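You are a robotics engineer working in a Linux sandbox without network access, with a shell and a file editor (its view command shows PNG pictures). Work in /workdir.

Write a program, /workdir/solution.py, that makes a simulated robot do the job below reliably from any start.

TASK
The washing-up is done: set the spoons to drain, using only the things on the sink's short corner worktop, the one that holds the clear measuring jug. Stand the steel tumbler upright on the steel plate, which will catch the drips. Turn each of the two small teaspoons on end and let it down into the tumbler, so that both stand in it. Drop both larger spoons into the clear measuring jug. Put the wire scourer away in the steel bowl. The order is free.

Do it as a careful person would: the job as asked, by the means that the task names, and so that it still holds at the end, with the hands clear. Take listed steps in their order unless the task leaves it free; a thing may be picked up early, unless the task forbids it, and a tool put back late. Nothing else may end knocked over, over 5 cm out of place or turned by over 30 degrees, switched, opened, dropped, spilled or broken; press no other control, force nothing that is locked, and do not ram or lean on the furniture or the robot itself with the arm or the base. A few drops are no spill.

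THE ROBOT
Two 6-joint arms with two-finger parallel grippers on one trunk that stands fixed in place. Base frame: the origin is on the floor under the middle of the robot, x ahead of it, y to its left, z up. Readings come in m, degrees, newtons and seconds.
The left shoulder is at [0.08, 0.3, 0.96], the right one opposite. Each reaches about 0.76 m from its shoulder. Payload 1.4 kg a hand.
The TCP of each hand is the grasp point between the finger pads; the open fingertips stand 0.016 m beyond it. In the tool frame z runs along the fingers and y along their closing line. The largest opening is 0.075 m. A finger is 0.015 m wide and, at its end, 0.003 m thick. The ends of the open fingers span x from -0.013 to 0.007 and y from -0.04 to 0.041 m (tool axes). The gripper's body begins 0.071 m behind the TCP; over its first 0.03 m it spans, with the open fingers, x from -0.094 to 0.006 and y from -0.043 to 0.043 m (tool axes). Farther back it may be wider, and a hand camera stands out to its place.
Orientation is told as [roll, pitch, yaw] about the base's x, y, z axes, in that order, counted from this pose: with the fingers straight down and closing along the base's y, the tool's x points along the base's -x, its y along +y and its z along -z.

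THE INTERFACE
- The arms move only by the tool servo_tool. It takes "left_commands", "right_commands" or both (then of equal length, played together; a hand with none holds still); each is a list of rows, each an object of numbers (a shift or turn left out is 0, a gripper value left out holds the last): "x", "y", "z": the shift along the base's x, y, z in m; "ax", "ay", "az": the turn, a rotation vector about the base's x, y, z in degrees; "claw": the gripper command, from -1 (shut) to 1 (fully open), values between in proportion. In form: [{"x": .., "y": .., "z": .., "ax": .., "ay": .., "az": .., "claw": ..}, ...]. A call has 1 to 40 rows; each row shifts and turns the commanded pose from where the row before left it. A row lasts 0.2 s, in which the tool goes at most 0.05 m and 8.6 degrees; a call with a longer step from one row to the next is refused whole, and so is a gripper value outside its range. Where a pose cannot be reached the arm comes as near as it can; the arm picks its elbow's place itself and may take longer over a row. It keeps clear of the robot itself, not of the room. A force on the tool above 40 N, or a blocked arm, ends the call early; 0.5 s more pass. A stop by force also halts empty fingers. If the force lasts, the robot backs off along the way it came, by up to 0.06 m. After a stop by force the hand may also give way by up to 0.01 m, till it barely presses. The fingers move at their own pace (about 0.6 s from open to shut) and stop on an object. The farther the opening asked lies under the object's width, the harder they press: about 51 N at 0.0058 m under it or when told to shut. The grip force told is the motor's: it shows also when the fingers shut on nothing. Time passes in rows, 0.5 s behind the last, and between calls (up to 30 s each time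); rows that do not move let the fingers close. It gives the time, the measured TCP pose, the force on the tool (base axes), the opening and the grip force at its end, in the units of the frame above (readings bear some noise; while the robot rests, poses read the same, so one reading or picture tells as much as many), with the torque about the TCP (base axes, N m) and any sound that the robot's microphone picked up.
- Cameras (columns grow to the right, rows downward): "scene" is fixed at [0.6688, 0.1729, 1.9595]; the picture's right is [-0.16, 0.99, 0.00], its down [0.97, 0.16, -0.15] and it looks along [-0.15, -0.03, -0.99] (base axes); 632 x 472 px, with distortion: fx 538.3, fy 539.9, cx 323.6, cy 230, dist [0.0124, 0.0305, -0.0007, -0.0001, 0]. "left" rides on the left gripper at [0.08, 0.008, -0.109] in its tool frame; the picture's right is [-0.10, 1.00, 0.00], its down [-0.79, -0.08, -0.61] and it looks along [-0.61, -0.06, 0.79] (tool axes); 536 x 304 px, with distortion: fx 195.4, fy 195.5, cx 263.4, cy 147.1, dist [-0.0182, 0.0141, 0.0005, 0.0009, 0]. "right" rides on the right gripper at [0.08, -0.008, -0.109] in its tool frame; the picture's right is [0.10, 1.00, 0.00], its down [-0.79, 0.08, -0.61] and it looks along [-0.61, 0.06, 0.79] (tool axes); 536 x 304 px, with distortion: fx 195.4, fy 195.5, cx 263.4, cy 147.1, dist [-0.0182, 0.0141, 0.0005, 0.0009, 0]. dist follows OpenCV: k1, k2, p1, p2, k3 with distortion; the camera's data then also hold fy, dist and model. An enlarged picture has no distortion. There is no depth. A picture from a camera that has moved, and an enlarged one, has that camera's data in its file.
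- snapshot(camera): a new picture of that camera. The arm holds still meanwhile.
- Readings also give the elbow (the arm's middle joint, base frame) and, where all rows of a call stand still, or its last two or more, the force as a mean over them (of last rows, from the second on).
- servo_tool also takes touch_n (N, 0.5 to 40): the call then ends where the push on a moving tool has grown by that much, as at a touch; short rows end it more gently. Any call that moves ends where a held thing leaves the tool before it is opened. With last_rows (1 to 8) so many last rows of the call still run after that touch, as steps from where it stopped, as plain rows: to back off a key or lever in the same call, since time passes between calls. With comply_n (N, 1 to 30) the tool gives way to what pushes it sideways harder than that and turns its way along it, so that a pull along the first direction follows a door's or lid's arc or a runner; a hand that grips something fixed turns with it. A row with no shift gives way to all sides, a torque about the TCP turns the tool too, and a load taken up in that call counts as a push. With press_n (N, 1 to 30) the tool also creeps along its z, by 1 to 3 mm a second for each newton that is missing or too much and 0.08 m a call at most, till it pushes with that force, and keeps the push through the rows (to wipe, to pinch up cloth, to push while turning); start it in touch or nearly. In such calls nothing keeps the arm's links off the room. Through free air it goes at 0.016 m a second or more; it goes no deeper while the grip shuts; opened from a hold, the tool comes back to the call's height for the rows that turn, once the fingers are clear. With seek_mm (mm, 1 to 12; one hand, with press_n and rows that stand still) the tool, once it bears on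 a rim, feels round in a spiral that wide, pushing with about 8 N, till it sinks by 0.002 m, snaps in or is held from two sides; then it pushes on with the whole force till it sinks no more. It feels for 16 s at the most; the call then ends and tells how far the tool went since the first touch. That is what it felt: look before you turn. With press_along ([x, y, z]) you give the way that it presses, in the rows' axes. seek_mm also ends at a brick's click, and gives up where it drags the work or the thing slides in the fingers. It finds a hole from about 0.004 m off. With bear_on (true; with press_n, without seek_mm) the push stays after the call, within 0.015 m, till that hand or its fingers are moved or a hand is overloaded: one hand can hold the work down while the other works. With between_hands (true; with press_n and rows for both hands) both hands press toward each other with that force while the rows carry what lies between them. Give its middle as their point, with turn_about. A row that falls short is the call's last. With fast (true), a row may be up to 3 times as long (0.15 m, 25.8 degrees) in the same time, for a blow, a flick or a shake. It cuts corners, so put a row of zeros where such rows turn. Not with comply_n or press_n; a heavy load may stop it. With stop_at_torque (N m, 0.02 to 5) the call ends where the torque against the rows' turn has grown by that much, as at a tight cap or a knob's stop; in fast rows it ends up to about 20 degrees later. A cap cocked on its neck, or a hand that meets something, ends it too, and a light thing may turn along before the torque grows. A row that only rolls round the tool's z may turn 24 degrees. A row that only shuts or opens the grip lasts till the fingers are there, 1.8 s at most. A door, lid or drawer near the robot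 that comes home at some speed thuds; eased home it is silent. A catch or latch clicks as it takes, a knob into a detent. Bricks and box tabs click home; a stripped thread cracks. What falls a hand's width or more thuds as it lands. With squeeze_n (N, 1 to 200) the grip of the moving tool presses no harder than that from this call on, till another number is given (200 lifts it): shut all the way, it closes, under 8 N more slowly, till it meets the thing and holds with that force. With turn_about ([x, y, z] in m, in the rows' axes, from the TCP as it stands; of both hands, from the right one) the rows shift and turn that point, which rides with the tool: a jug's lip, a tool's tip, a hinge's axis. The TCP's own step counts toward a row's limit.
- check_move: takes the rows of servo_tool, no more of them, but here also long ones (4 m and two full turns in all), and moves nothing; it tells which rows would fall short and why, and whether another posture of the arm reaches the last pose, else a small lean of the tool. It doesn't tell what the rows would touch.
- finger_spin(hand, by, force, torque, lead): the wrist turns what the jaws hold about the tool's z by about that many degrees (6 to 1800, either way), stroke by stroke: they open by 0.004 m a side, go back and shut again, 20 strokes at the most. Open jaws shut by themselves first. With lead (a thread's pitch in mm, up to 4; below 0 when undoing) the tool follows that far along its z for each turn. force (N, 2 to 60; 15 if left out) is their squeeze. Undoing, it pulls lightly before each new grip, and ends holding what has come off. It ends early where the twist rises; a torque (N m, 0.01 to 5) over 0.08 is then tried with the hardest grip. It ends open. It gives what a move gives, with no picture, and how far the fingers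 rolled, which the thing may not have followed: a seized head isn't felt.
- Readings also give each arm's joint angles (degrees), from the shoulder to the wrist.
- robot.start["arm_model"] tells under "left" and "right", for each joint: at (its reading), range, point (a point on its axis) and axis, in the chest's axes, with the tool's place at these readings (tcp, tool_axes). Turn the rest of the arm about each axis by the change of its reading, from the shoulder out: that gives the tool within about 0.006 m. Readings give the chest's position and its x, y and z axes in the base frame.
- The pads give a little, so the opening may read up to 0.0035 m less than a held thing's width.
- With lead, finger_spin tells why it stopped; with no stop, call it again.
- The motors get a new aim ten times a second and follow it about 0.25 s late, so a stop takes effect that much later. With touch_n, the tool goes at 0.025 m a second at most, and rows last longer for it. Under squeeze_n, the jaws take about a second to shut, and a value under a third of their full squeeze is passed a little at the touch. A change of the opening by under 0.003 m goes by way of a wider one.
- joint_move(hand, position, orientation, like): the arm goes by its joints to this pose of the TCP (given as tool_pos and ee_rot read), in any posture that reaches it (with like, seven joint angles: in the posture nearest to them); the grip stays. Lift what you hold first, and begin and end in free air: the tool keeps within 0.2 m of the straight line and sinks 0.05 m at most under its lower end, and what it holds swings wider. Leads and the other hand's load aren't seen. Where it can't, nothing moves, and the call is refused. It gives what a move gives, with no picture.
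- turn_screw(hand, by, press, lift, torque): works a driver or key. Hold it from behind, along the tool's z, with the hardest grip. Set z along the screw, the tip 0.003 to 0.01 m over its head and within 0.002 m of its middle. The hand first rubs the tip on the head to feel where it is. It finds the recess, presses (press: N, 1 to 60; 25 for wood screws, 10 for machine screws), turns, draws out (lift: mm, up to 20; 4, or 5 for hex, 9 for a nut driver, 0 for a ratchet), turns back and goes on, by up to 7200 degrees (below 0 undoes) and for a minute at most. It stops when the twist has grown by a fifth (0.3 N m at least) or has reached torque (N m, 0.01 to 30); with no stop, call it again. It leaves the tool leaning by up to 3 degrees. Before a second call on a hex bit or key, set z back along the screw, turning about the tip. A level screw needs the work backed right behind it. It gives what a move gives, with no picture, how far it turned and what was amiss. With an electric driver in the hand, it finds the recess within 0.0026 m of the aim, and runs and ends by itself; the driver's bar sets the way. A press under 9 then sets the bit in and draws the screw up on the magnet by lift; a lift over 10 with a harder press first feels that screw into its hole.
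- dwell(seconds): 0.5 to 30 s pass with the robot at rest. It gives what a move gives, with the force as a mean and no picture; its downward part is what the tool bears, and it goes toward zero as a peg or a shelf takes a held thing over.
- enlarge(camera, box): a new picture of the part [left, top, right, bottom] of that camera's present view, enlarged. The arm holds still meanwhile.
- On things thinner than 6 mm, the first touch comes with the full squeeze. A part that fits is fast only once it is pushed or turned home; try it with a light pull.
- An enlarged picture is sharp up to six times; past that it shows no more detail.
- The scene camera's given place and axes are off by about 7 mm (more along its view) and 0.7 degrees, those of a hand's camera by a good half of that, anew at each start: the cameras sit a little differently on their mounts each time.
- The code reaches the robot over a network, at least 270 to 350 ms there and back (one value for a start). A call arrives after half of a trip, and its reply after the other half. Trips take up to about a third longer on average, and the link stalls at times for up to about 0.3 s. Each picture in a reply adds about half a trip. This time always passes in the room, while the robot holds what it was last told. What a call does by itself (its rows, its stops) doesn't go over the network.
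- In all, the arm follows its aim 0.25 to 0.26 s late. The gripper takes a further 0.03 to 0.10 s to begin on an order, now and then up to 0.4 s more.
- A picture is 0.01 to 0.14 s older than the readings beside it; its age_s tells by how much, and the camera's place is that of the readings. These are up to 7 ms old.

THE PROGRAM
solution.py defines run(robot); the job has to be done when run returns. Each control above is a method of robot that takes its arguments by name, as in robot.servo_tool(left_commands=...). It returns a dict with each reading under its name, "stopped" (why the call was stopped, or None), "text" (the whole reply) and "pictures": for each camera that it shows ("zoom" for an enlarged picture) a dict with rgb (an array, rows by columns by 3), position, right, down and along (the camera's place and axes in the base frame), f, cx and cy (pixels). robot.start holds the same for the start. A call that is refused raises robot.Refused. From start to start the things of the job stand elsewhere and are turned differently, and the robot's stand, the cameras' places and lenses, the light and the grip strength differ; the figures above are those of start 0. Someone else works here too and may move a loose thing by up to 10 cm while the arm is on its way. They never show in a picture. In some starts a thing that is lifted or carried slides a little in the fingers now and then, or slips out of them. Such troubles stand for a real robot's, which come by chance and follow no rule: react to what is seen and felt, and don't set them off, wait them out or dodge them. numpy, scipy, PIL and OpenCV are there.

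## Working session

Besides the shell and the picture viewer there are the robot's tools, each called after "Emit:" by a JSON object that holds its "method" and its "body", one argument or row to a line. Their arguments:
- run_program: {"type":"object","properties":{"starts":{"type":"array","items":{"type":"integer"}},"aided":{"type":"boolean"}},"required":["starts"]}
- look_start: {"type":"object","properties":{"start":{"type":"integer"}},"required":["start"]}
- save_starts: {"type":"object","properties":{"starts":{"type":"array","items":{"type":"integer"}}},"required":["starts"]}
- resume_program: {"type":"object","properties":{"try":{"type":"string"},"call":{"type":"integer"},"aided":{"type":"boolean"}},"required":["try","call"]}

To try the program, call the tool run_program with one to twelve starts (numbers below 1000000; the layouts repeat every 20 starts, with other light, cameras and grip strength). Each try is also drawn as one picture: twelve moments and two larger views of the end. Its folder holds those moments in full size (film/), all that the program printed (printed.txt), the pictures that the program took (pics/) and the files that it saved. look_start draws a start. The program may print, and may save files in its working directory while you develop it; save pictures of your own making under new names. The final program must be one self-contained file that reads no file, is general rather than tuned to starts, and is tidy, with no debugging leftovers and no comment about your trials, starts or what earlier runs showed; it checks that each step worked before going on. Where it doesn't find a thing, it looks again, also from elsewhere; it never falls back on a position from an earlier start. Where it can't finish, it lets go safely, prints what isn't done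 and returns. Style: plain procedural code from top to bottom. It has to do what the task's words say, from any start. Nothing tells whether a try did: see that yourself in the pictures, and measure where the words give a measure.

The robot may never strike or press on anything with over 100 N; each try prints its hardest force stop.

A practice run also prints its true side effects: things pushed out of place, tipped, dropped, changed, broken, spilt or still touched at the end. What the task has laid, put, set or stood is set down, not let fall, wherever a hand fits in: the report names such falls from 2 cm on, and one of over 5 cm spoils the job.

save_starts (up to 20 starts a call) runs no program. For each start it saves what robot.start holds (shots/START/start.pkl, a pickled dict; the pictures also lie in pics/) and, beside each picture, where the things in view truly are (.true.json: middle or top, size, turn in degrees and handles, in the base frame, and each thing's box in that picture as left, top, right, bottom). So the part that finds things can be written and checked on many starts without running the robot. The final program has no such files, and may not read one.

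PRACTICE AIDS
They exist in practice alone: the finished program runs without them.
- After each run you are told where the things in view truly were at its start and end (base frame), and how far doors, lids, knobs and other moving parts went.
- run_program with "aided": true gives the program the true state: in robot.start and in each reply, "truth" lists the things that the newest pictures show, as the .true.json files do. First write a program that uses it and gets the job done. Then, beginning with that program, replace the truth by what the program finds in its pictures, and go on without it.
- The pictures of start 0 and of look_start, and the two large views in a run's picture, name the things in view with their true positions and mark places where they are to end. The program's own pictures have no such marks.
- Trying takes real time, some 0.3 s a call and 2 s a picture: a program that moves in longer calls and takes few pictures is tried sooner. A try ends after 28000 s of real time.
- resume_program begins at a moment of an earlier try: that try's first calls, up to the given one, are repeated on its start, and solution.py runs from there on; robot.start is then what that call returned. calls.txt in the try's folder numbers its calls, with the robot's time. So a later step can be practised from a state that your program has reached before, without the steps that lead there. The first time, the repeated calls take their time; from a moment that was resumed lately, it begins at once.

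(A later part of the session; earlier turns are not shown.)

```bash
cd /workdir; ls -la . src dev view runs; cat src/10_base.py
```

```text
.:
total 44
drwxr-xr-x  9 agent agent 4096 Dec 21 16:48 .
drwxr-xr-x 22 root  root  4096 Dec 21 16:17 ..
drwxr-xr-x  2 agent agent 4096 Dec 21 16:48 dev
drwxr-xr-x  2 agent agent 4096 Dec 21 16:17 pics
drwxr-xr-x 10 agent agent 4096 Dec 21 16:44 runs
drwxr-xr-x 22 agent agent 4096 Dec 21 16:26 shots
-rw-r--r--  1 agent agent 7162 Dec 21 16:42 solution.py
drwxr-xr-x  2 agent agent 4096 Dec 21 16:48 src
drwxr-xr-x  3 agent agent 4096 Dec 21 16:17 start0
drwxr-xr-x  2 agent agent 4096 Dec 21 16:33 view

dev:
total 52632
drwxr-xr-x 2 agent agent     4096 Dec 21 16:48 .
drwxr-xr-x 9 agent agent     4096 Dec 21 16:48 ..
-rw-r--r-- 1 agent agent 53818914 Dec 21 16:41 cal.pkl
-rw-r--r-- 1 agent agent     1231 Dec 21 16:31 e1.py
-rw-r--r-- 1 agent agent     1286 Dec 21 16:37 e2.py
-rw-r--r-- 1 agent agent     1221 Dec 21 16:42 e3.py
-rw-r--r-- 1 agent agent     2227 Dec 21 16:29 kin.py
-rw-r--r-- 1 agent agent     2501 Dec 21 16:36 kin2.py
-rw-r--r-- 1 agent agent     3588 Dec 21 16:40 loc.py
-rw-r--r-- 1 agent agent      812 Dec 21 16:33 mont.py
-rw-r--r-- 1 agent agent     1310 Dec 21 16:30 mv.py
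-rw-r--r-- 1 agent agent     3440 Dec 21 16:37 mv2.py
-rw-r--r-- 1 agent agent     1256 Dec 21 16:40 t_cal.py
-rw-r--r-- 1 agent agent     1595 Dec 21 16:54 t_det.py
-rw-r--r-- 1 agent agent     2245 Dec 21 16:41 t_fit.py
-rw-r--r-- 1 agent agent     3715 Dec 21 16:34 t_match.py
-rw-r--r-- 1 agent agent      473 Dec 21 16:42 t_mos.py
-rw-r--r-- 1 agent agent     2325 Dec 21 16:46 t_shape.py
-rw-r--r-- 1 agent agent     1560 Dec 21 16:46 t_sp.py

runs:
total 40
drwxr-xr-x 10 agent agent 4096 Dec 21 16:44 .
drwxr-xr-x  9 agent agent 4096 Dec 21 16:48 ..
drwxr-xr-x  3 agent agent 4096 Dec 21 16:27 002_start13
drwxr-xr-x  4 agent agent 4096 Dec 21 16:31 003_start0
drwxr-xr-x  4 agent agent 4096 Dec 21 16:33 004_start0
drwxr-xr-x  4 agent agent 4096 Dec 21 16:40 005_start20
drwxr-xr-x  4 agent agent 4096 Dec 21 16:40 005_start23
drwxr-xr-x  4 agent agent 4096 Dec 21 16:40 005_start27
drwxr-xr-x  4 agent agent 4096 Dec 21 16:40 005_start33
drwxr-xr-x  4 agent agent 4096 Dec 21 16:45 006_start40

src:
total 28
drwxr-xr-x 2 agent agent  4096 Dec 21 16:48 .
drwxr-xr-x 9 agent agent  4096 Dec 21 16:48 ..
-rw-r--r-- 1 agent agent  4023 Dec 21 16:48 10_base.py
-rw-r--r-- 1 agent agent 14852 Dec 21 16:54 30_view.py

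view:
total 10200
drwxr-xr-x 2 agent agent    4096 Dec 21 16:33 .
drwxr-xr-x 9 agent agent    4096 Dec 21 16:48 ..
-rw-r--r-- 1 agent agent  993745 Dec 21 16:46 a.png
-rw-r--r-- 1 agent agent  699629 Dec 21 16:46 b.png
-rw-r--r-- 1 agent agent 2598077 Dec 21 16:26 m0.png
-rw-r--r-- 1 agent agent 2644683 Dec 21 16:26 m1.png
-rw-r--r-- 1 agent agent 2589910 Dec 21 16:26 m2.png
-rw-r--r-- 1 agent agent  901000 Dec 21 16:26 m3.png
"""Sets the spoons to drain.

The scene camera's enlarged pictures are joined into a top view of the worktop, in which the things are
found by their outlines. The hand cameras are located on that view by the worktop's speckle, and this
calibrates the arms. Grasps and releases are chosen for reach and clearance. Every round begins with a
new look, so whatever was moved or dropped meanwhile is dealt with where it then is.
"""
import itertools

import cv2
import numpy as np
from scipy.ndimage import map_coordinates
from scipy.optimize import least_squares
from scipy.spatial.transform import Rotation

# Lengths are in m and angles in radians. A pose is a pair (position, rotation matrix).
DEG = np.pi / 180
UP = np.array([0.0, 0.0, 1.0])
TOP = 0.82  # height of the worktop

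# Round things: radius at the foot, radius at the rim, height, thickness of the floor.
SHAPES = {
    "plate": (0.088, 0.104, 0.020, 0.004),
    "bowl": (0.038, 0.066, 0.051, 0.006),
    "jug": (0.047, 0.059, 0.145, 0.006),
    "tumbler": (0.0285, 0.0345, 0.092, 0.004),
    "scourer": (0.034, 0.034, 0.035, 0.0),
}
# Spoons: length, and half width and height along it from the handle's end, as shares of the length.
LENGTHS = {"spoon": 0.189, "teaspoon": 0.140}
SPOON_WIDTH = ([0, 0.01, 0.03, 0.06, 0.2, 0.4, 0.62, 0.67, 0.70, 0.74, 0.79, 0.84, 0.90, 0.95, 0.98, 1],
               [0.005, 0.02, 0.032, 0.034, 0.031, 0.022, 0.0145, 0.017, 0.04, 0.075, 0.097, 0.103, 0.092, 0.065,
                0.04, 0.012])
SPOON_HEIGHT = ([0, 0.1, 0.2, 0.365, 0.5, 0.64, 0.7, 0.84, 1],
                [0.03, 0.015, 0.02, 0.05, 0.078, 0.098, 0.09, 0.065, 0.035])


# ---------------------------------------------------------------- geometry

def norm(v):
    return np.linalg.norm(v, axis=-1)


def unit(v):
    return v / (norm(v)[..., None] + 1e-12)


def vector(*parts):
    return np.stack(np.broadcast_arrays(*parts), -1).astype(float)


def level(angle):
    """The horizontal direction at this angle."""
    return vector(np.cos(angle), np.sin(angle), 0.0)


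def bearing(v):
    return np.arctan2(v[..., 1], v[..., 0])


def combinations(*choices):
    """One array for each of the choices, holding all their combinations."""
    return np.array(list(itertools.product(*choices)), float).T


def about(axis, angle):
    """Rotations about the x, y or z axis (0, 1, 2)."""
    i, j = (axis + 1) % 3, (axis + 2) % 3
    R = np.zeros(np.shape(angle) + (3, 3))
    R[..., axis, axis] = 1
    R[..., i, i] = R[..., j, j] = np.cos(angle)
    R[..., j, i] = np.sin(angle)
    R[..., i, j] = -np.sin(angle)
    return R


def turn(rotation_vector):
    return Rotation.from_rotvec(rotation_vector).as_matrix()


def turn_of(R):
    return Rotation.from_matrix(R).as_rotvec()


def back(R):
    return np.swapaxes(R, -1, -2)


def apply(R, v):
    return (R @ np.asarray(v, float)[..., None])[..., 0]


def attitude(heading, pitch, roll=0.0):
    """The tool pointing along the heading and by pitch below the horizontal."""
    return about(2, heading) @ about(1, np.pi / 2 + pitch) @ about(2, roll)


def camera_axes(picture):
    u, _, v = np.linalg.svd(np.array([picture["right"], picture["down"], picture["along"]]).T)
    return u @ v


def posed(picture, position, axes):
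    """The same picture, taken from another place."""
    return dict(picture, position=position, right=axes[:, 0], down=axes[:, 1], along=axes[:, 2])


def project(picture, points):
    """Columns and rows at which the points show."""
    rel = points - picture["position"]
    depth = np.maximum(rel @ picture["along"], 1e-3)
    x, y = np.clip(rel @ picture["right"] / depth, -3, 3), np.clip(rel @ picture["down"] / depth, -3, 3)
    k1, k2, p1, p2, k3 = picture.get("dist", np.zeros(5))
    r2 = x * x + y * y
    gain = 1 + r2 * (k1 + r2 * (k2 + r2 * k3))
    x, y = x * gain + 2 * p1 * x * y + p2 * (r2 + 2 * x * x), y * gain + p1 * (r2 + 2 * y * y) + 2 * p2 * x * y
    return vector(picture["f"] * x + picture["cx"], picture.get("fy", picture["f"]) * y + picture["cy"])
```

```bash
cd /workdir; cat src/30_view.py
```

```text
# ---------------------------------------------------------------- top views

CELL = 0.001
CORNER = np.array([0.15, -0.25])
GRID = vector(CORNER[0] + CELL * np.arange(860)[:, None], CORNER[1] + CELL * np.arange(980), TOP)


def blur(image, sigma):
    return cv2.GaussianBlur(image.astype(np.float32), (0, 0), sigma)


def blur_where(image, mask, sigma):
    return blur(image * mask, sigma) / (blur(mask, sigma) + 1e-4)


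def shrink(mask, cells):
    return cv2.erode(mask.astype(np.uint8), np.ones((2 * cells + 1,) * 2, np.uint8)) > 0


def rectify(picture, usable=None):
    """The picture's log brightness on the worktop's plane, and where it has any."""
    light = np.log(picture["rgb"].mean(2, dtype=np.float32) + 10)
    inside = np.zeros(light.shape, np.uint8)
    inside[2:-2, 2:-2] = 1 if usable is None else usable[2:-2, 2:-2]
    where = project(picture, GRID).astype(np.float32)
    return cv2.remap(light, where, None, cv2.INTER_CUBIC), cv2.remap(inside, where, None, cv2.INTER_NEAREST) > 0


def make_view(eye, light, seen):
    """A top view: brightness, its edges (of length up to 1) and where both are known."""
    smooth = blur_where(light, seen, 0.9)
    slope = np.dstack(np.gradient(smooth))
    seen = shrink(seen, 2)
    edges = slope / (norm(slope)[..., None] + 0.06) * seen[..., None]
    return {"eye": np.array(eye), "light": light, "edges": edges.astype(np.float32), "seen": seen}


def join_views(overview, tiles):
    """One top view from enlarged pictures, each brought to the overview's exposure."""
    base, seen = rectify(overview)
    light = base.copy()
    for tile in tiles:
        part, inside = rectify(tile)
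        inside &= seen
        part += blur_where(base - blur(part, 1.0), shrink(inside, 3), 14)
        light[inside] = part[inside]
    return make_view(overview["position"], light, seen)


def flatten(view, points):
    """The cells of the view at which points above the worktop show."""
    eye = view["eye"]
    spread = (eye[2] - TOP) / np.maximum(eye[2] - points[..., 2:], 1e-3)
    return (eye[:2] + (points[..., :2] - eye[:2]) * spread - CORNER) / CELL


def raise_to(view, cells, height):
    """The points at this height that show at these cells."""
    eye = view["eye"]
    xy = eye[:2] + (CORNER + cells * CELL - eye[:2]) * (eye[2] - height) / (eye[2] - TOP)
    return vector(xy[..., 0], xy[..., 1], height)


def look_up(image, cells):
    return map_coordinates(image, np.moveaxis(cells, -1, 0), output=np.float32, order=1)


# ---------------------------------------------------------------- finding things

def outward(loop):
    """Outward normals of an anticlockwise loop."""
    along = unit(np.roll(loop, -1, -2) - np.roll(loop, 1, -2))
    return vector(along[..., 1], -along[..., 0])


def contrast(view, loop):
    """For each point of a loop of cells, how clearly the view gets darker outward (-1 to 1)."""
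    normal = outward(loop)
    return -look_up(view["edges"][..., 0], loop) * normal[..., 0] - look_up(view["edges"][..., 1], loop) * normal[..., 1]


def ring(centre, radius, count=72):
    return centre[..., None, :] + radius * level(np.linspace(0, 2 * np.pi, count, endpoint=False))


def spoon_points(kind, share, side=0.0):
    """Points of a spoon in its own frame: x from its middle toward the bowl, z above the worktop."""
    return LENGTHS[kind] * vector(share - 0.5, side * np.interp(share, *SPOON_WIDTH), np.interp(share, *SPOON_HEIGHT))


def spoon_outline(kind, place):
    """The outline of a spoon lying at (x, y, yaw)."""
    share = np.r_[0, 0.012, np.linspace(0.03, 0.66, 22), np.linspace(0.69, 0.97, 14), 0.985, 1]
    loop = np.vstack([spoon_points(kind, share, -1), spoon_points(kind, share[::-1], 1)])
    return vector(place[..., 0], place[..., 1], TOP)[..., None, :] + loop @ back(about(2, place[..., 2]))


def spoon_score(view, kind, place):
    """How well a lying spoon matches. Off the dark worktop it may be darker than what is round it."""
    loop = flatten(view, spoon_outline(kind, place))
    match, seen = contrast(view, loop), look_up(view["seen"], loop)
    if "light ground" in view:
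        match = np.where(look_up(view["light ground"], loop) > 0.5, 0.8 * np.abs(match), match)
    bowl = np.abs(np.arange(80) - 39.5) < 16
    parts = [match[..., part].sum(-1) / np.maximum(seen[..., part].sum(-1), 16) for part in (bowl, ~bowl)]
    return (np.mean(parts, 0) + np.min(parts, 0)) / 2


def vessel_score(view, kind, place, foot=TOP):
    """How well the rim of an upright vessel at (x, y) matches; for the clear jug, also its foot."""
    foot_radius, rim_radius, height, _ = SHAPES[kind]
    rim = flatten(view, ring(vector(place[..., 0], place[..., 1], foot + height), rim_radius))
    match = contrast(view, rim)
    total, count = np.maximum(match, -0.5 * match).sum(-1), look_up(view["seen"], rim).sum(-1)
    if kind == "jug":
        base = flatten(view, ring(vector(place[..., 0], place[..., 1], foot), foot_radius))
        middle = rim.mean(-2, keepdims=True)
        sticks_out = norm(base - middle) > norm(rim - middle) + 2
        total += (contrast(view, base) * sticks_out).sum(-1)
        count += (look_up(view["seen"], base) * sticks_out).sum(-1)
    return total / np.maximum(count, 24)


def climb(score, place, steps):
    """Searches round a place in finer and finer steps; gives the best place and its score."""
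    offsets = combinations(*[np.arange(-2, 3)] * len(steps)).T * steps
    for scale in (1, 0.5, 0.25):
        trials = place + offsets * scale
        values = score(trials)
        place = trials[np.argmax(values)]
    return place, float(values.max())


def halved(image):
    return cv2.resize(image, None, fx=0.5, fy=0.5, interpolation=cv2.INTER_AREA)


def halved_points(view, height):
    return raise_to(view, (GRID[::2, ::2, :2] - CORNER) / CELL + 0.5, height)


def sweep(edges, loop):
    """The contrast of a loop of cells round (0, 0), shifted to every cell of the halved edges."""
    cells = np.rint(loop / 2).astype(int)
    low = np.minimum(cells.min(0), 0)
    kernel = np.zeros(tuple(np.maximum(cells.max(0), 0) - low + 1) + (2,), np.float32)
    np.add.at(kernel, tuple((cells - low).T), -outward(loop) / len(loop))
    return sum(cv2.filter2D(edges[..., k], -1, kernel[..., k], anchor=(-low[1], -low[0])) for k in (0, 1))


def peaks(values, count, apart):
    """Indices of the highest values, each some cells from the others."""
    values, found = values.copy(), []
    for _ in range(count):
        i, j = np.unravel_index(np.argmax(values), values.shape)
        if values[i, j] <= 0:
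            break
        found.append((i, j))
        values[max(i - apart, 0):i + apart + 1, max(j - apart, 0):j + apart + 1] = 0
    return found


def covered(view, points, cells=4):
    """The cells on and near the convex shape that the points span."""
    mask = np.zeros(GRID.shape[:2], np.uint8)
    hull = cv2.convexHull(np.clip(flatten(view, points.reshape(-1, 3)), -3000, 3000)[:, ::-1].astype(np.int32))
    cv2.fillConvexPoly(mask, hull, 1)
    cv2.polylines(mask, [hull], True, 1, 2 * cells + 1)
    return mask > 0


def without(view, mask):
    return dict(view, edges=view["edges"] * ~mask[..., None], seen=view["seen"] & ~mask)


def silhouette(view, thing):
    """The cells that a thing covers."""
    kind, at = thing["kind"], thing["at"]
    if kind in LENGTHS:
        outline = spoon_outline(kind, np.r_[at[:2], thing["yaw"]])
        return covered(view, outline[24:56], 3) | covered(view, np.vstack([outline[:24], outline[56:]]), 3)
    foot_radius, rim_radius, height, _ = SHAPES[kind]
    mask = covered(view, np.array([ring(at, foot_radius), ring(at + height * UP, rim_radius)]))
    if kind == "jug":
        for low, high in (((0.05, -0.014, 0.03), (0.103, 0.014, 0.135)), ((-0.073, -0.02, 0.12), (-0.04, 0.02, 0.145))):
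            mask |= covered(view, at + combinations(*zip(low, high)).T @ about(2, thing["yaw"]).T)
    return mask


def find_bounds(view):
    """The wall on the left, the worktop's front edge and the sink's rim on the right, each as a line."""
    bounds = {}
    for name, axis, sign, places, span in (("wall", 1, 1, (0.4, 0.71), (0.35, 0.9)),
                                           ("front", 0, -1, (0.17, 0.45), (-0.1, 0.45)),
                                           ("sink", 1, -1, (-0.24, 0.1), (0.45, 0.85))):
        place, slope = combinations(np.arange(*places, CELL), np.arange(-0.03, 0.031, 0.005))
        along = np.arange(*span, 0.005)
        across = place[:, None] + slope[:, None] * along
        cells = (vector(*((across, along) if axis == 0 else (along, across))) - CORNER) / CELL
        step = 6 * np.eye(2)[axis]
        rise = sign * (look_up(view["light"], cells + step) - look_up(view["light"], cells - step))
        values = (sign * look_up(view["edges"][..., axis], cells) * np.clip(rise, 0, 0.8)).mean(1)
        if name == "sink":
            values *= place > place[values > 0.6 * values.max()].max() - 0.015
        bounds[name] = (place[np.argmax(values)], slope[np.argmax(values)])
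    return bounds


def inside_by(bounds, name, points):
    """How far points lie on the worktop's side of one of its bounds."""
    place, slope = bounds[name]
    x, y = points[..., 0], points[..., 1]
    return place + slope * x - y if name == "wall" else x - place - slope * y if name == "front" else y - place - slope * x


def on_worktop(bounds, points, margin):
    return np.all([inside_by(bounds, name, points) > margin for name in bounds], axis=0)


def find_vessel(view, bounds, kind, foot=TOP, near=None, radius=0.0):
    """The best match for an upright vessel, anywhere or near a point."""
    foot_radius, rim_radius, height, _ = SHAPES[kind]
    rim = flatten(view, ring(np.array([0.5, 0.2, foot + height]), rim_radius, 120))
    points = halved_points(view, foot + height)
    allowed = on_worktop(bounds, points, foot_radius - 0.015)
    if near is not None:
        allowed &= norm(points[..., :2] - near[:2]) < radius
    best = {"kind": kind, "at": np.zeros(3), "yaw": 0.0, "score": 0.0}
    for index in peaks(np.abs(sweep(halved(view["edges"]), rim - rim.mean(0))) * allowed, 14, 2):
        place, score = climb(lambda p: vessel_score(view, kind, p, foot), points[index][:2], [0.002, 0.002])
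        if score > best["score"]:
            best.update(at=np.r_[place, foot], score=score)
    return best


def find_handle(view, jug):
    """The direction of the jug's handle, by its two sides and the spout opposite."""
    yaw = np.arange(0, 360, 2) * DEG
    reach, side = np.linspace(0.064, 0.098, 12), np.linspace(0.032, -0.032, 24)
    handle = np.vstack([vector(reach, -0.012, 0.125), vector(reach[::-1], 0.012, 0.125)])
    spout = vector(-0.072 + 0.68 * np.abs(side), side, SHAPES["jug"][2])
    values = 0
    for part in (handle, spout):
        match = contrast(view, flatten(view, jug["at"] + part @ back(about(2, yaw))))
        values = values + np.abs(match[:, 1:11].mean(1)) + np.abs(match[:, 13:23].mean(1))
    return yaw[np.argmax(values)]


def brightness(view, thing):
    """The mean brightness inside a vessel's rim."""
    _, rim_radius, height, _ = SHAPES[thing["kind"]]
    return view["light"][covered(view, ring(thing["at"] + height * UP, 0.9 * rim_radius), 0)].mean()


def find_bowl_and_jug(view, bounds):
    """Their rims look equally wide from above, but the bowl is the brighter."""
    first = find_vessel(view, bounds, "bowl")
    second = find_vessel(without(view, silhouette(view, first)), bounds, "jug")
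    bowl = max(first, second, key=lambda thing: brightness(view, thing))
    bowl = find_vessel(view, bounds, "bowl", near=bowl["at"], radius=0.05)
    view = without(view, silhouette(view, bowl))
    jug = find_vessel(view, bounds, "jug")
    jug["yaw"] = find_handle(view, jug)
    return bowl, jug


def find_scourer(view, bounds):
    """The scourer is a round patch in which strong edges run in all directions."""
    ex, ey = view["edges"][..., 0], view["edges"][..., 1]
    xx, yy, xy = blur(ex * ex, 3), blur(ey * ey, 3), blur(ex * ey, 3)
    wires = np.clip(((xx + yy) / 2 - np.sqrt((xx - yy) ** 2 / 4 + xy ** 2) - 0.05) / 0.11, 0, 1)
    distance = norm(vector(np.arange(-46, 47)[:, None], np.arange(-46, 47))) * CELL
    body, around = (distance > 0.012) & (distance < 0.035), (distance > 0.038) & (distance < 0.046)
    values = cv2.filter2D(wires, -1, (body / body.sum() - 0.7 * around / around.sum()).astype(np.float32))
    points = raise_to(view, (GRID[..., :2] - CORNER) / CELL, TOP + 0.02)
    values *= on_worktop(bounds, points, -0.01)
    index = np.unravel_index(np.argmax(values), values.shape)
    return {"kind": "scourer", "at": np.r_[points[index][:2], TOP], "yaw": 0.0, "score": float(values[index])}


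def fit_spoon(view, kind, place):
    place, score = climb(lambda p: spoon_score(view, kind, p), place, [0.0015, 0.0015, 1.5 * DEG])
    return {"kind": kind, "at": np.r_[place[:2], TOP], "yaw": place[2], "score": score}


def find_spoons(view, bounds):
    """All spoons that lie flat: ovals are looked for first, then a handle on each."""
    edges, points, found = halved(view["edges"]), halved_points(view, TOP + 0.01), []
    allowed = on_worktop(bounds, points, -0.04)
    yaws = np.arange(0, 360, 2) * DEG
    for kind, length in LENGTHS.items():
        ovals = [ring(np.zeros(3), length / CELL, 48)[:, :2] * [0.16, 0.103] @ about(2, yaw)[:2, :2].T
                 for yaw in np.arange(0, 180, 20) * DEG]
        for index in peaks(np.max([sweep(edges, oval) for oval in ovals], 0) * allowed, 14, 5):
            middles = points[index] - 0.84 * length * level(yaws) + 0.5 * length * level(yaws)
            places = vector(middles[:, 0], middles[:, 1], yaws)
            found.append(fit_spoon(view, kind, places[np.argmax(spoon_score(view, kind, places))]))
    spoons = []
    for spoon in sorted(found, key=lambda thing: -thing["score"]):
        if spoon_score(view, spoon["kind"], np.r_[spoon["at"][:2], spoon["yaw"]]) > 0.3:
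            spoons.append(spoon)
            view = dict(view, edges=view["edges"] * ~silhouette(view, spoon)[..., None])
    return spoons


def find_things(view, bounds):
    """The things that show in a top view. Each one found is blanked out for the next search."""
    plate = find_vessel(view, bounds, "plate")
    on_plate = silhouette(view, plate)
    bowl, jug = find_bowl_and_jug(without(view, on_plate), bounds)
    view = without(view, silhouette(view, jug))
    scourer = find_scourer(view, bounds)
    view = without(view, silhouette(view, bowl) | silhouette(view, scourer))
    tumbler = find_vessel(without(view, on_plate), bounds, "tumbler")
    view = without(view, silhouette(view, tumbler))
    view["light ground"] = on_plate | ~on_worktop(bounds, GRID, 0.0)
    return [plate, bowl, jug, scourer, tumbler] + find_spoons(view, bounds)
```

```bash
cd /workdir; cat dev/kin2.py dev/mv2.py dev/loc.py
```

```text
import numpy as np, cv2
from scipy.spatial.transform import Rotation
np.set_printoptions(precision=4,suppress=True,linewidth=160)
def unit(v):
    v=np.asarray(v,float); return v/np.linalg.norm(v,axis=-1,keepdims=True)
def turn(v):
    return Rotation.from_rotvec(v).as_matrix()
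def turn_of(R):
    return Rotation.from_matrix(R).as_rotvec()
def about(axis,a):
    a=np.asarray(a,float); c,s=np.cos(a),np.sin(a); i,j=[(1,2),(2,0),(0,1)][axis]
    R=np.zeros(a.shape+(3,3)); R[...,axis,axis]=1; R[...,i,i]=c; R[...,j,j]=c; R[...,j,i]=s; R[...,i,j]=-s
    return R
DOWN=np.diag([-1.,1.,-1.])
def attitude(heading,pitch,roll=0.):
    return about(2,np.radians(heading))@about(1,np.radians(90.+np.asarray(pitch)))@about(2,np.radians(roll))
BASE={'left':np.array([0.06,0.3,0.96]),'right':np.array([0.06,-0.3,0.96])}
def joints_from(side,reading):
    a=np.radians(reading); s=1 if side=='left' else -1
    return np.array([-s*a[0],a[1],a[3],a[4],s*(a[5]-np.pi/2),-s*a[6]])
def chain(side,q):
    q=np.asarray(q,float)
    R1=about(2,q[...,0]); R2=R1@about(1,q[...,1]); R3=R2@about(1,q[...,2]); R4=R3@about(1,q[...,3])
    R5=R4@about(0,-q[...,4]); R6=R5@about(2,q[...,5])
    p2=BASE[side]+R1@[0.02,0,0]; p3=p2+R2@[0,0,0.264]; p4=p3+R3@[-0.06,0,0.245]; p5=p4+R4@[0,0,0.0739]
    p6=p5+R6@[0.044,0,0.1664]
    return (p2,p3,p4,p5,p6),(R1,R2,R3,R4,R5,R6)
def forward(side,q):
    P,R=chain(side,q); return P[-1],R[-1]
def inverse(side,p,R):
    p=np.asarray(p,float); w=p-R@[0.044,0,0.1664]-BASE[side]
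    q1=np.arctan2(w[...,1],w[...,0]); L=np.swapaxes(about(2,q1),-1,-2)@R
    pitch=np.arctan2(L[...,0,2],L[...,2,2])%(2*np.pi); q5=np.arcsin(np.clip(L[...,1,2],-1,1)); q6=np.arctan2(L[...,1,0],L[...,1,1])
    r=np.hypot(w[...,0],w[...,1])-0.02-0.0739*np.sin(pitch); h=w[...,2]-0.0739*np.cos(pitch)
    a,b=0.264,np.hypot(0.06,0.245); c=(r*r+h*h-a*a-b*b)/(2*a*b)
    bend=np.arccos(np.clip(c,-1,1)); q2=np.arctan2(r,h)-np.arctan2(b*np.sin(bend),a+b*np.cos(bend)); q3=bend+np.arctan2(0.06,0.245)
    return np.stack([q1,q2,q3,pitch-q2-q3,q5,q6],-1),c<1
def project(cam,P):
    P=np.asarray(P,float)-cam['position']
    z=P@cam['along'];x=P@cam['right']/z;y=P@cam['down']/z
    if 'dist' in cam:
        k1,k2,p1,p2,k3=cam['dist'];r2=x*x+y*y;s=1+k1*r2+k2*r2**2+k3*r2**3
        x,y=x*s+2*p1*x*y+p2*(r2+2*x*x),y*s+p1*(r2+2*y*y)+2*p2*x*y
    return np.stack([cam['f']*x+cam['cx'],cam.get('fy',cam['f'])*y+cam['cy']],-1)
def rpy_to_R(rpy):
    return Rotation.from_euler('xyz',rpy,degrees=True).as_matrix()@DOWN
import pickle,time
S={}
LOG=[]
def note(r,tag=''):
    if 'clock' in r: S['last']=r
    LOG.append((tag,dict(r,state={k:v for k,v in S['last'].items() if k not in('pictures','text','truth','arm_model')})))
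    return r
def init(robot):
    S['robot']=robot
    note(robot.start,'start')
    for s in ('left','right'):
        S[s]=dict(q=joints_from(s,robot.start[s+'_joint angles']))
def meas(s):
    r=S['last']; return np.array(r[s+'_tool_pos']),rpy_to_R(r[s+'_ee_rot'])
def play(s,qs,claw=None,tag='',**kw):
    h=S[s];p0,R0=forward(s,h['q']);rows=[]
    for q in qs:
        p,R=forward(s,q);d=p-p0;w=np.degrees(turn_of(R@R0.T));p0,R0=p,R
        rows.append(dict(zip(('x','y','z','ax','ay','az'),map(float,np.r_[d,w]))))
        if claw is not None: rows[-1]['claw']=claw
    t=time.time()
    for i in range(0,len(rows),40):
        r=note(S['robot'].servo_tool(**{s+'_commands':rows[i:i+40]},**kw),tag)
        if r['stopped']: break
    qm=joints_from(s,r[s+'_joint angles'])
    h['q']=qm if r['stopped'] else np.array(qs[-1])
    mp,mR=meas(s)
    print(tag,'err',np.round((mp-p0)*1000,1),'dq',np.round(np.degrees(qm-qs[-1]),1),'q',np.round(np.degrees(qm)),'F',r[s+'_ft_force'],'w',r[s+'_gripper_width'],r[s+'_gripper_force'],r['stopped'],'t',r['clock'])
    return r
def jmove(s,p,R,claw=None,tag='',step=0.035,**kw):
    q1,ok=inverse(s,p,R);q0=S[s]['q'];assert ok,tag
    n=1
    while True:
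        qs=q0+np.linspace(0,1,n+1)[:,None]*(q1-q0);P,Rs=forward(s,qs)
        if np.linalg.norm(np.diff(P,axis=0),axis=1).max()<step and np.linalg.norm(turn_of(Rs[1:]@np.swapaxes(Rs[:-1],1,2)),axis=1).max()<np.radians(7.5): break
        n+=1
    return play(s,qs[1:],claw,tag,**kw)
def lmove(s,p,R=None,claw=None,tag='',step=0.02,**kw):
    p0,R0=forward(s,S[s]['q']);R=R0 if R is None else R;w=turn_of(R@R0.T);p=np.array(p,float)
    n=int(max(1,np.ceil(np.linalg.norm(p-p0)/step),np.ceil(np.degrees(np.linalg.norm(w))/6)))
    qs=[inverse(s,p0+(p-p0)*t,turn(w*t)@R0)[0] for t in np.linspace(0,1,n+1)[1:]]
    return play(s,qs,claw,tag,**kw)
def pol(s,az,r,z):
    return np.array([BASE[s][0]+r*np.cos(np.radians(az)),BASE[s][1]+r*np.sin(np.radians(az)),z])
def snap(c,tag=''):
    return note(S['robot'].snapshot(camera=c),tag or c)['pictures'][c]
def zoom(c,box,tag='zoom'):
    return note(S['robot'].enlarge(camera=c,box=[int(round(v)) for v in box]),tag)['pictures']['zoom']
def zoom_at(P,half=60,tag='zoom'):
    c=project(S['robot'].start['pictures']['scene'],P)
    c=np.clip(c,[half,half*.75],[632-half,472-half*.75])
    return zoom('scene',[c[0]-half,c[1]-half*.75,c[0]+half,c[1]+half*.75],tag)
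def park_both():
    p,R=forward('left',S['left']['q'])
    lmove('left',p+[0,0,0.07],tag='up')
    jmove('left',pol('left',-68,0.22,1.03),attitude(-68,75),tag='park')
    jmove('right',pol('right',-30,0.22,1.03),attitude(-30,75),tag='park')
def tiles():
    cam=snap('scene')
    gx,gy=np.meshgrid(np.arange(0.24,0.92,0.02),np.arange(-0.18,0.64,0.02))
    uv=project(cam,np.c_[gx.ravel(),gy.ravel(),np.full(gx.size,0.82)])
    lo=np.maximum(uv.min(0),0);hi=np.minimum(uv.max(0),[632,472])
    w,h=240,180
    for u in np.linspace(lo[0],hi[0]-w,int(np.ceil((hi[0]-lo[0]-10)/(w-10)))):
        for v in np.linspace(lo[1],hi[1]-h,int(np.ceil((hi[1]-lo[1]-10)/(h-10)))):
            if ((uv>[u,v])&(uv<[u+w,v+h])).all(1).sum()>10: zoom('scene',[u,v,u+w,v+h],'tile')
def dump(name='log.pkl'):
    pickle.dump(LOG,open(name,'wb'))
from kin2 import *
from scipy.optimize import least_squares
TOP=0.82
RES=0.001; X0,Y0,NX,NY=0.18,-0.25,800,950
def grid(i0,i1,j0,j1,z=TOP):
    gx,gy=np.meshgrid(X0+RES*np.arange(i0,i1),Y0+RES*np.arange(j0,j1),indexing='ij')
    return np.dstack([gx,gy,np.full(gx.shape,z)])
def sample(cam,im,G,mask=None):
    with np.errstate(all='ignore'):
        uv=np.clip(np.nan_to_num(project(cam,G)),-10,3000).astype(np.float32)
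    m=np.ones(im.shape[:2],np.uint8) if mask is None else mask
    m=m.copy();m[:2]=m[-2:]=0;m[:,:2]=m[:,-2:]=0
    ok=(cv2.remap(m,uv[...,0],uv[...,1],cv2.INTER_NEAREST)>0)&((G-cam['position'])@cam['along']>0.03)
    return cv2.remap(im,uv[...,0],uv[...,1],cv2.INTER_CUBIC),ok
def blur(a,s): return cv2.GaussianBlur(a,(0,0),s)
def speckle(im,ok):
    l=np.log(np.clip(im,0,None)+10)
    c=np.abs(blur(l,1.5)-blur(l,5))
    ok=cv2.erode((ok&(c<0.2)&(im<150)).astype(np.uint8),np.ones((7,7))).astype(np.float32)
    d=(blur(l,1.0)-blur(l*ok,4)/(blur(ok,4)+1e-3))*ok
    d/=np.sqrt(blur(d*d,8)/(blur(ok,8)+1e-3)+1e-5)
    return np.clip(d,-2.5,2.5),ok>0
def gray(cam): return cam['rgb'].astype(np.float32).mean(2)
def build_map(tiles):
    M=np.zeros((NX,NY),np.float32);OK=np.zeros((NX,NY),bool);G=grid(0,NX,0,NY)
    for t in tiles:
        h,ok=speckle(*sample(t,gray(t),G)); M[ok&~OK]=h[ok&~OK];OK|=ok
    return M,OK
def hand_mask(side):
    m=np.ones((304,536),np.uint8)
    P=np.array([[195,112],[215,112],[222,235],[305,225],[312,105],[330,105],[460,235],[420,304],[130,304],[92,230]])
    if side=='right': P[:,0]=527-P[:,0]
    cv2.fillPoly(m,[P],0);return m
def moved(cam,R,t,about):
    c=dict(cam);c['position']=about+t+R@(cam['position']-about)
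    for k in('right','down','along'): c[k]=R@cam[k]
    return c
def localize(cam0,side,M,OK,stages=((30,18),(8,16),(3,14)),verbose=False):
    g=gray(cam0);mask=hand_mask(side);x=np.zeros(6);c0=cam0['position']
    mk=lambda x:moved(cam0,turn(x[3:]),x[:3],c0)
    ci,cj=int((c0[0]-X0)/RES),int((c0[1]-Y0)/RES)
    i0,i1,j0,j1=max(ci-330,0),min(ci+330,NX),max(cj-330,0),min(cj+330,NY)
    G=grid(i0,i1,j0,j1);Mw=M[i0:i1,j0:j1];OKw=OK[i0:i1,j0:j1];info=[]
    for rad,ps in stages:
        cam=mk(x);H,ok=speckle(*sample(cam,g,G,mask))
        v=G-cam['position'];dist=np.linalg.norm(v,axis=2)
        foot=dist*dist/(-v[...,2])/cam['f']
        cover=cv2.blur((ok&OKw&(foot<0.0035)).astype(np.float32),(2*ps+1,2*ps+1))
        A=[];B=[];m0=ps+rad
        for i,j in np.argwhere(cover[m0:-m0-1:12,m0:-m0-1:12]>0.55)*12+m0:
            m=cv2.matchTemplate(Mw[i-m0:i+m0+1,j-m0:j+m0+1],H[i-ps:i+ps+1,j-ps:j+ps+1],cv2.TM_CCORR)/(2*ps+1)**2
            _,v,_,(b,a)=cv2.minMaxLoc(m)
            if v>0.15 and 0<a<2*rad and 0<b<2*rad:
                da=0.5*(m[a-1,b]-m[a+1,b])/(m[a-1,b]-2*v+m[a+1,b]);db=0.5*(m[a,b-1]-m[a,b+1])/(m[a,b-1]-2*v+m[a,b+1])
                A.append(G[i,j]);B.append(G[i,j]+[(a+da-rad)*RES,(b+db-rad)*RES,0])
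        if len(A)<12: return None,info
        A=np.array(A);B=np.array(B);keep=np.ones(len(A),bool)
        if rad>10:
            Af,keep=cv2.estimateAffine2D(A[:,:2]*1000,B[:,:2]*1000,ransacReprojThreshold=3,maxIters=3000);keep=keep.ravel()>0
        uv=project(cam,A)
        sol=least_squares(lambda x:np.r_[(project(mk(x),B[keep])-uv[keep]).ravel(),0.1*x[:3]/0.02,0.1*x[3:]/0.08],x,loss='cauchy',f_scale=1.0,x_scale=[.01]*3+[.05]*3);x=sol.x
        e=np.linalg.norm(project(mk(x),B)-uv,axis=1);inl=e<1.5
        info.append((len(A),int(inl.sum()),round(float(np.median(e)),2)))
        if inl.sum()<max(12,0.3*len(A)): return None,info
    return (mk(x),B[inl],uv[inl]),info
```

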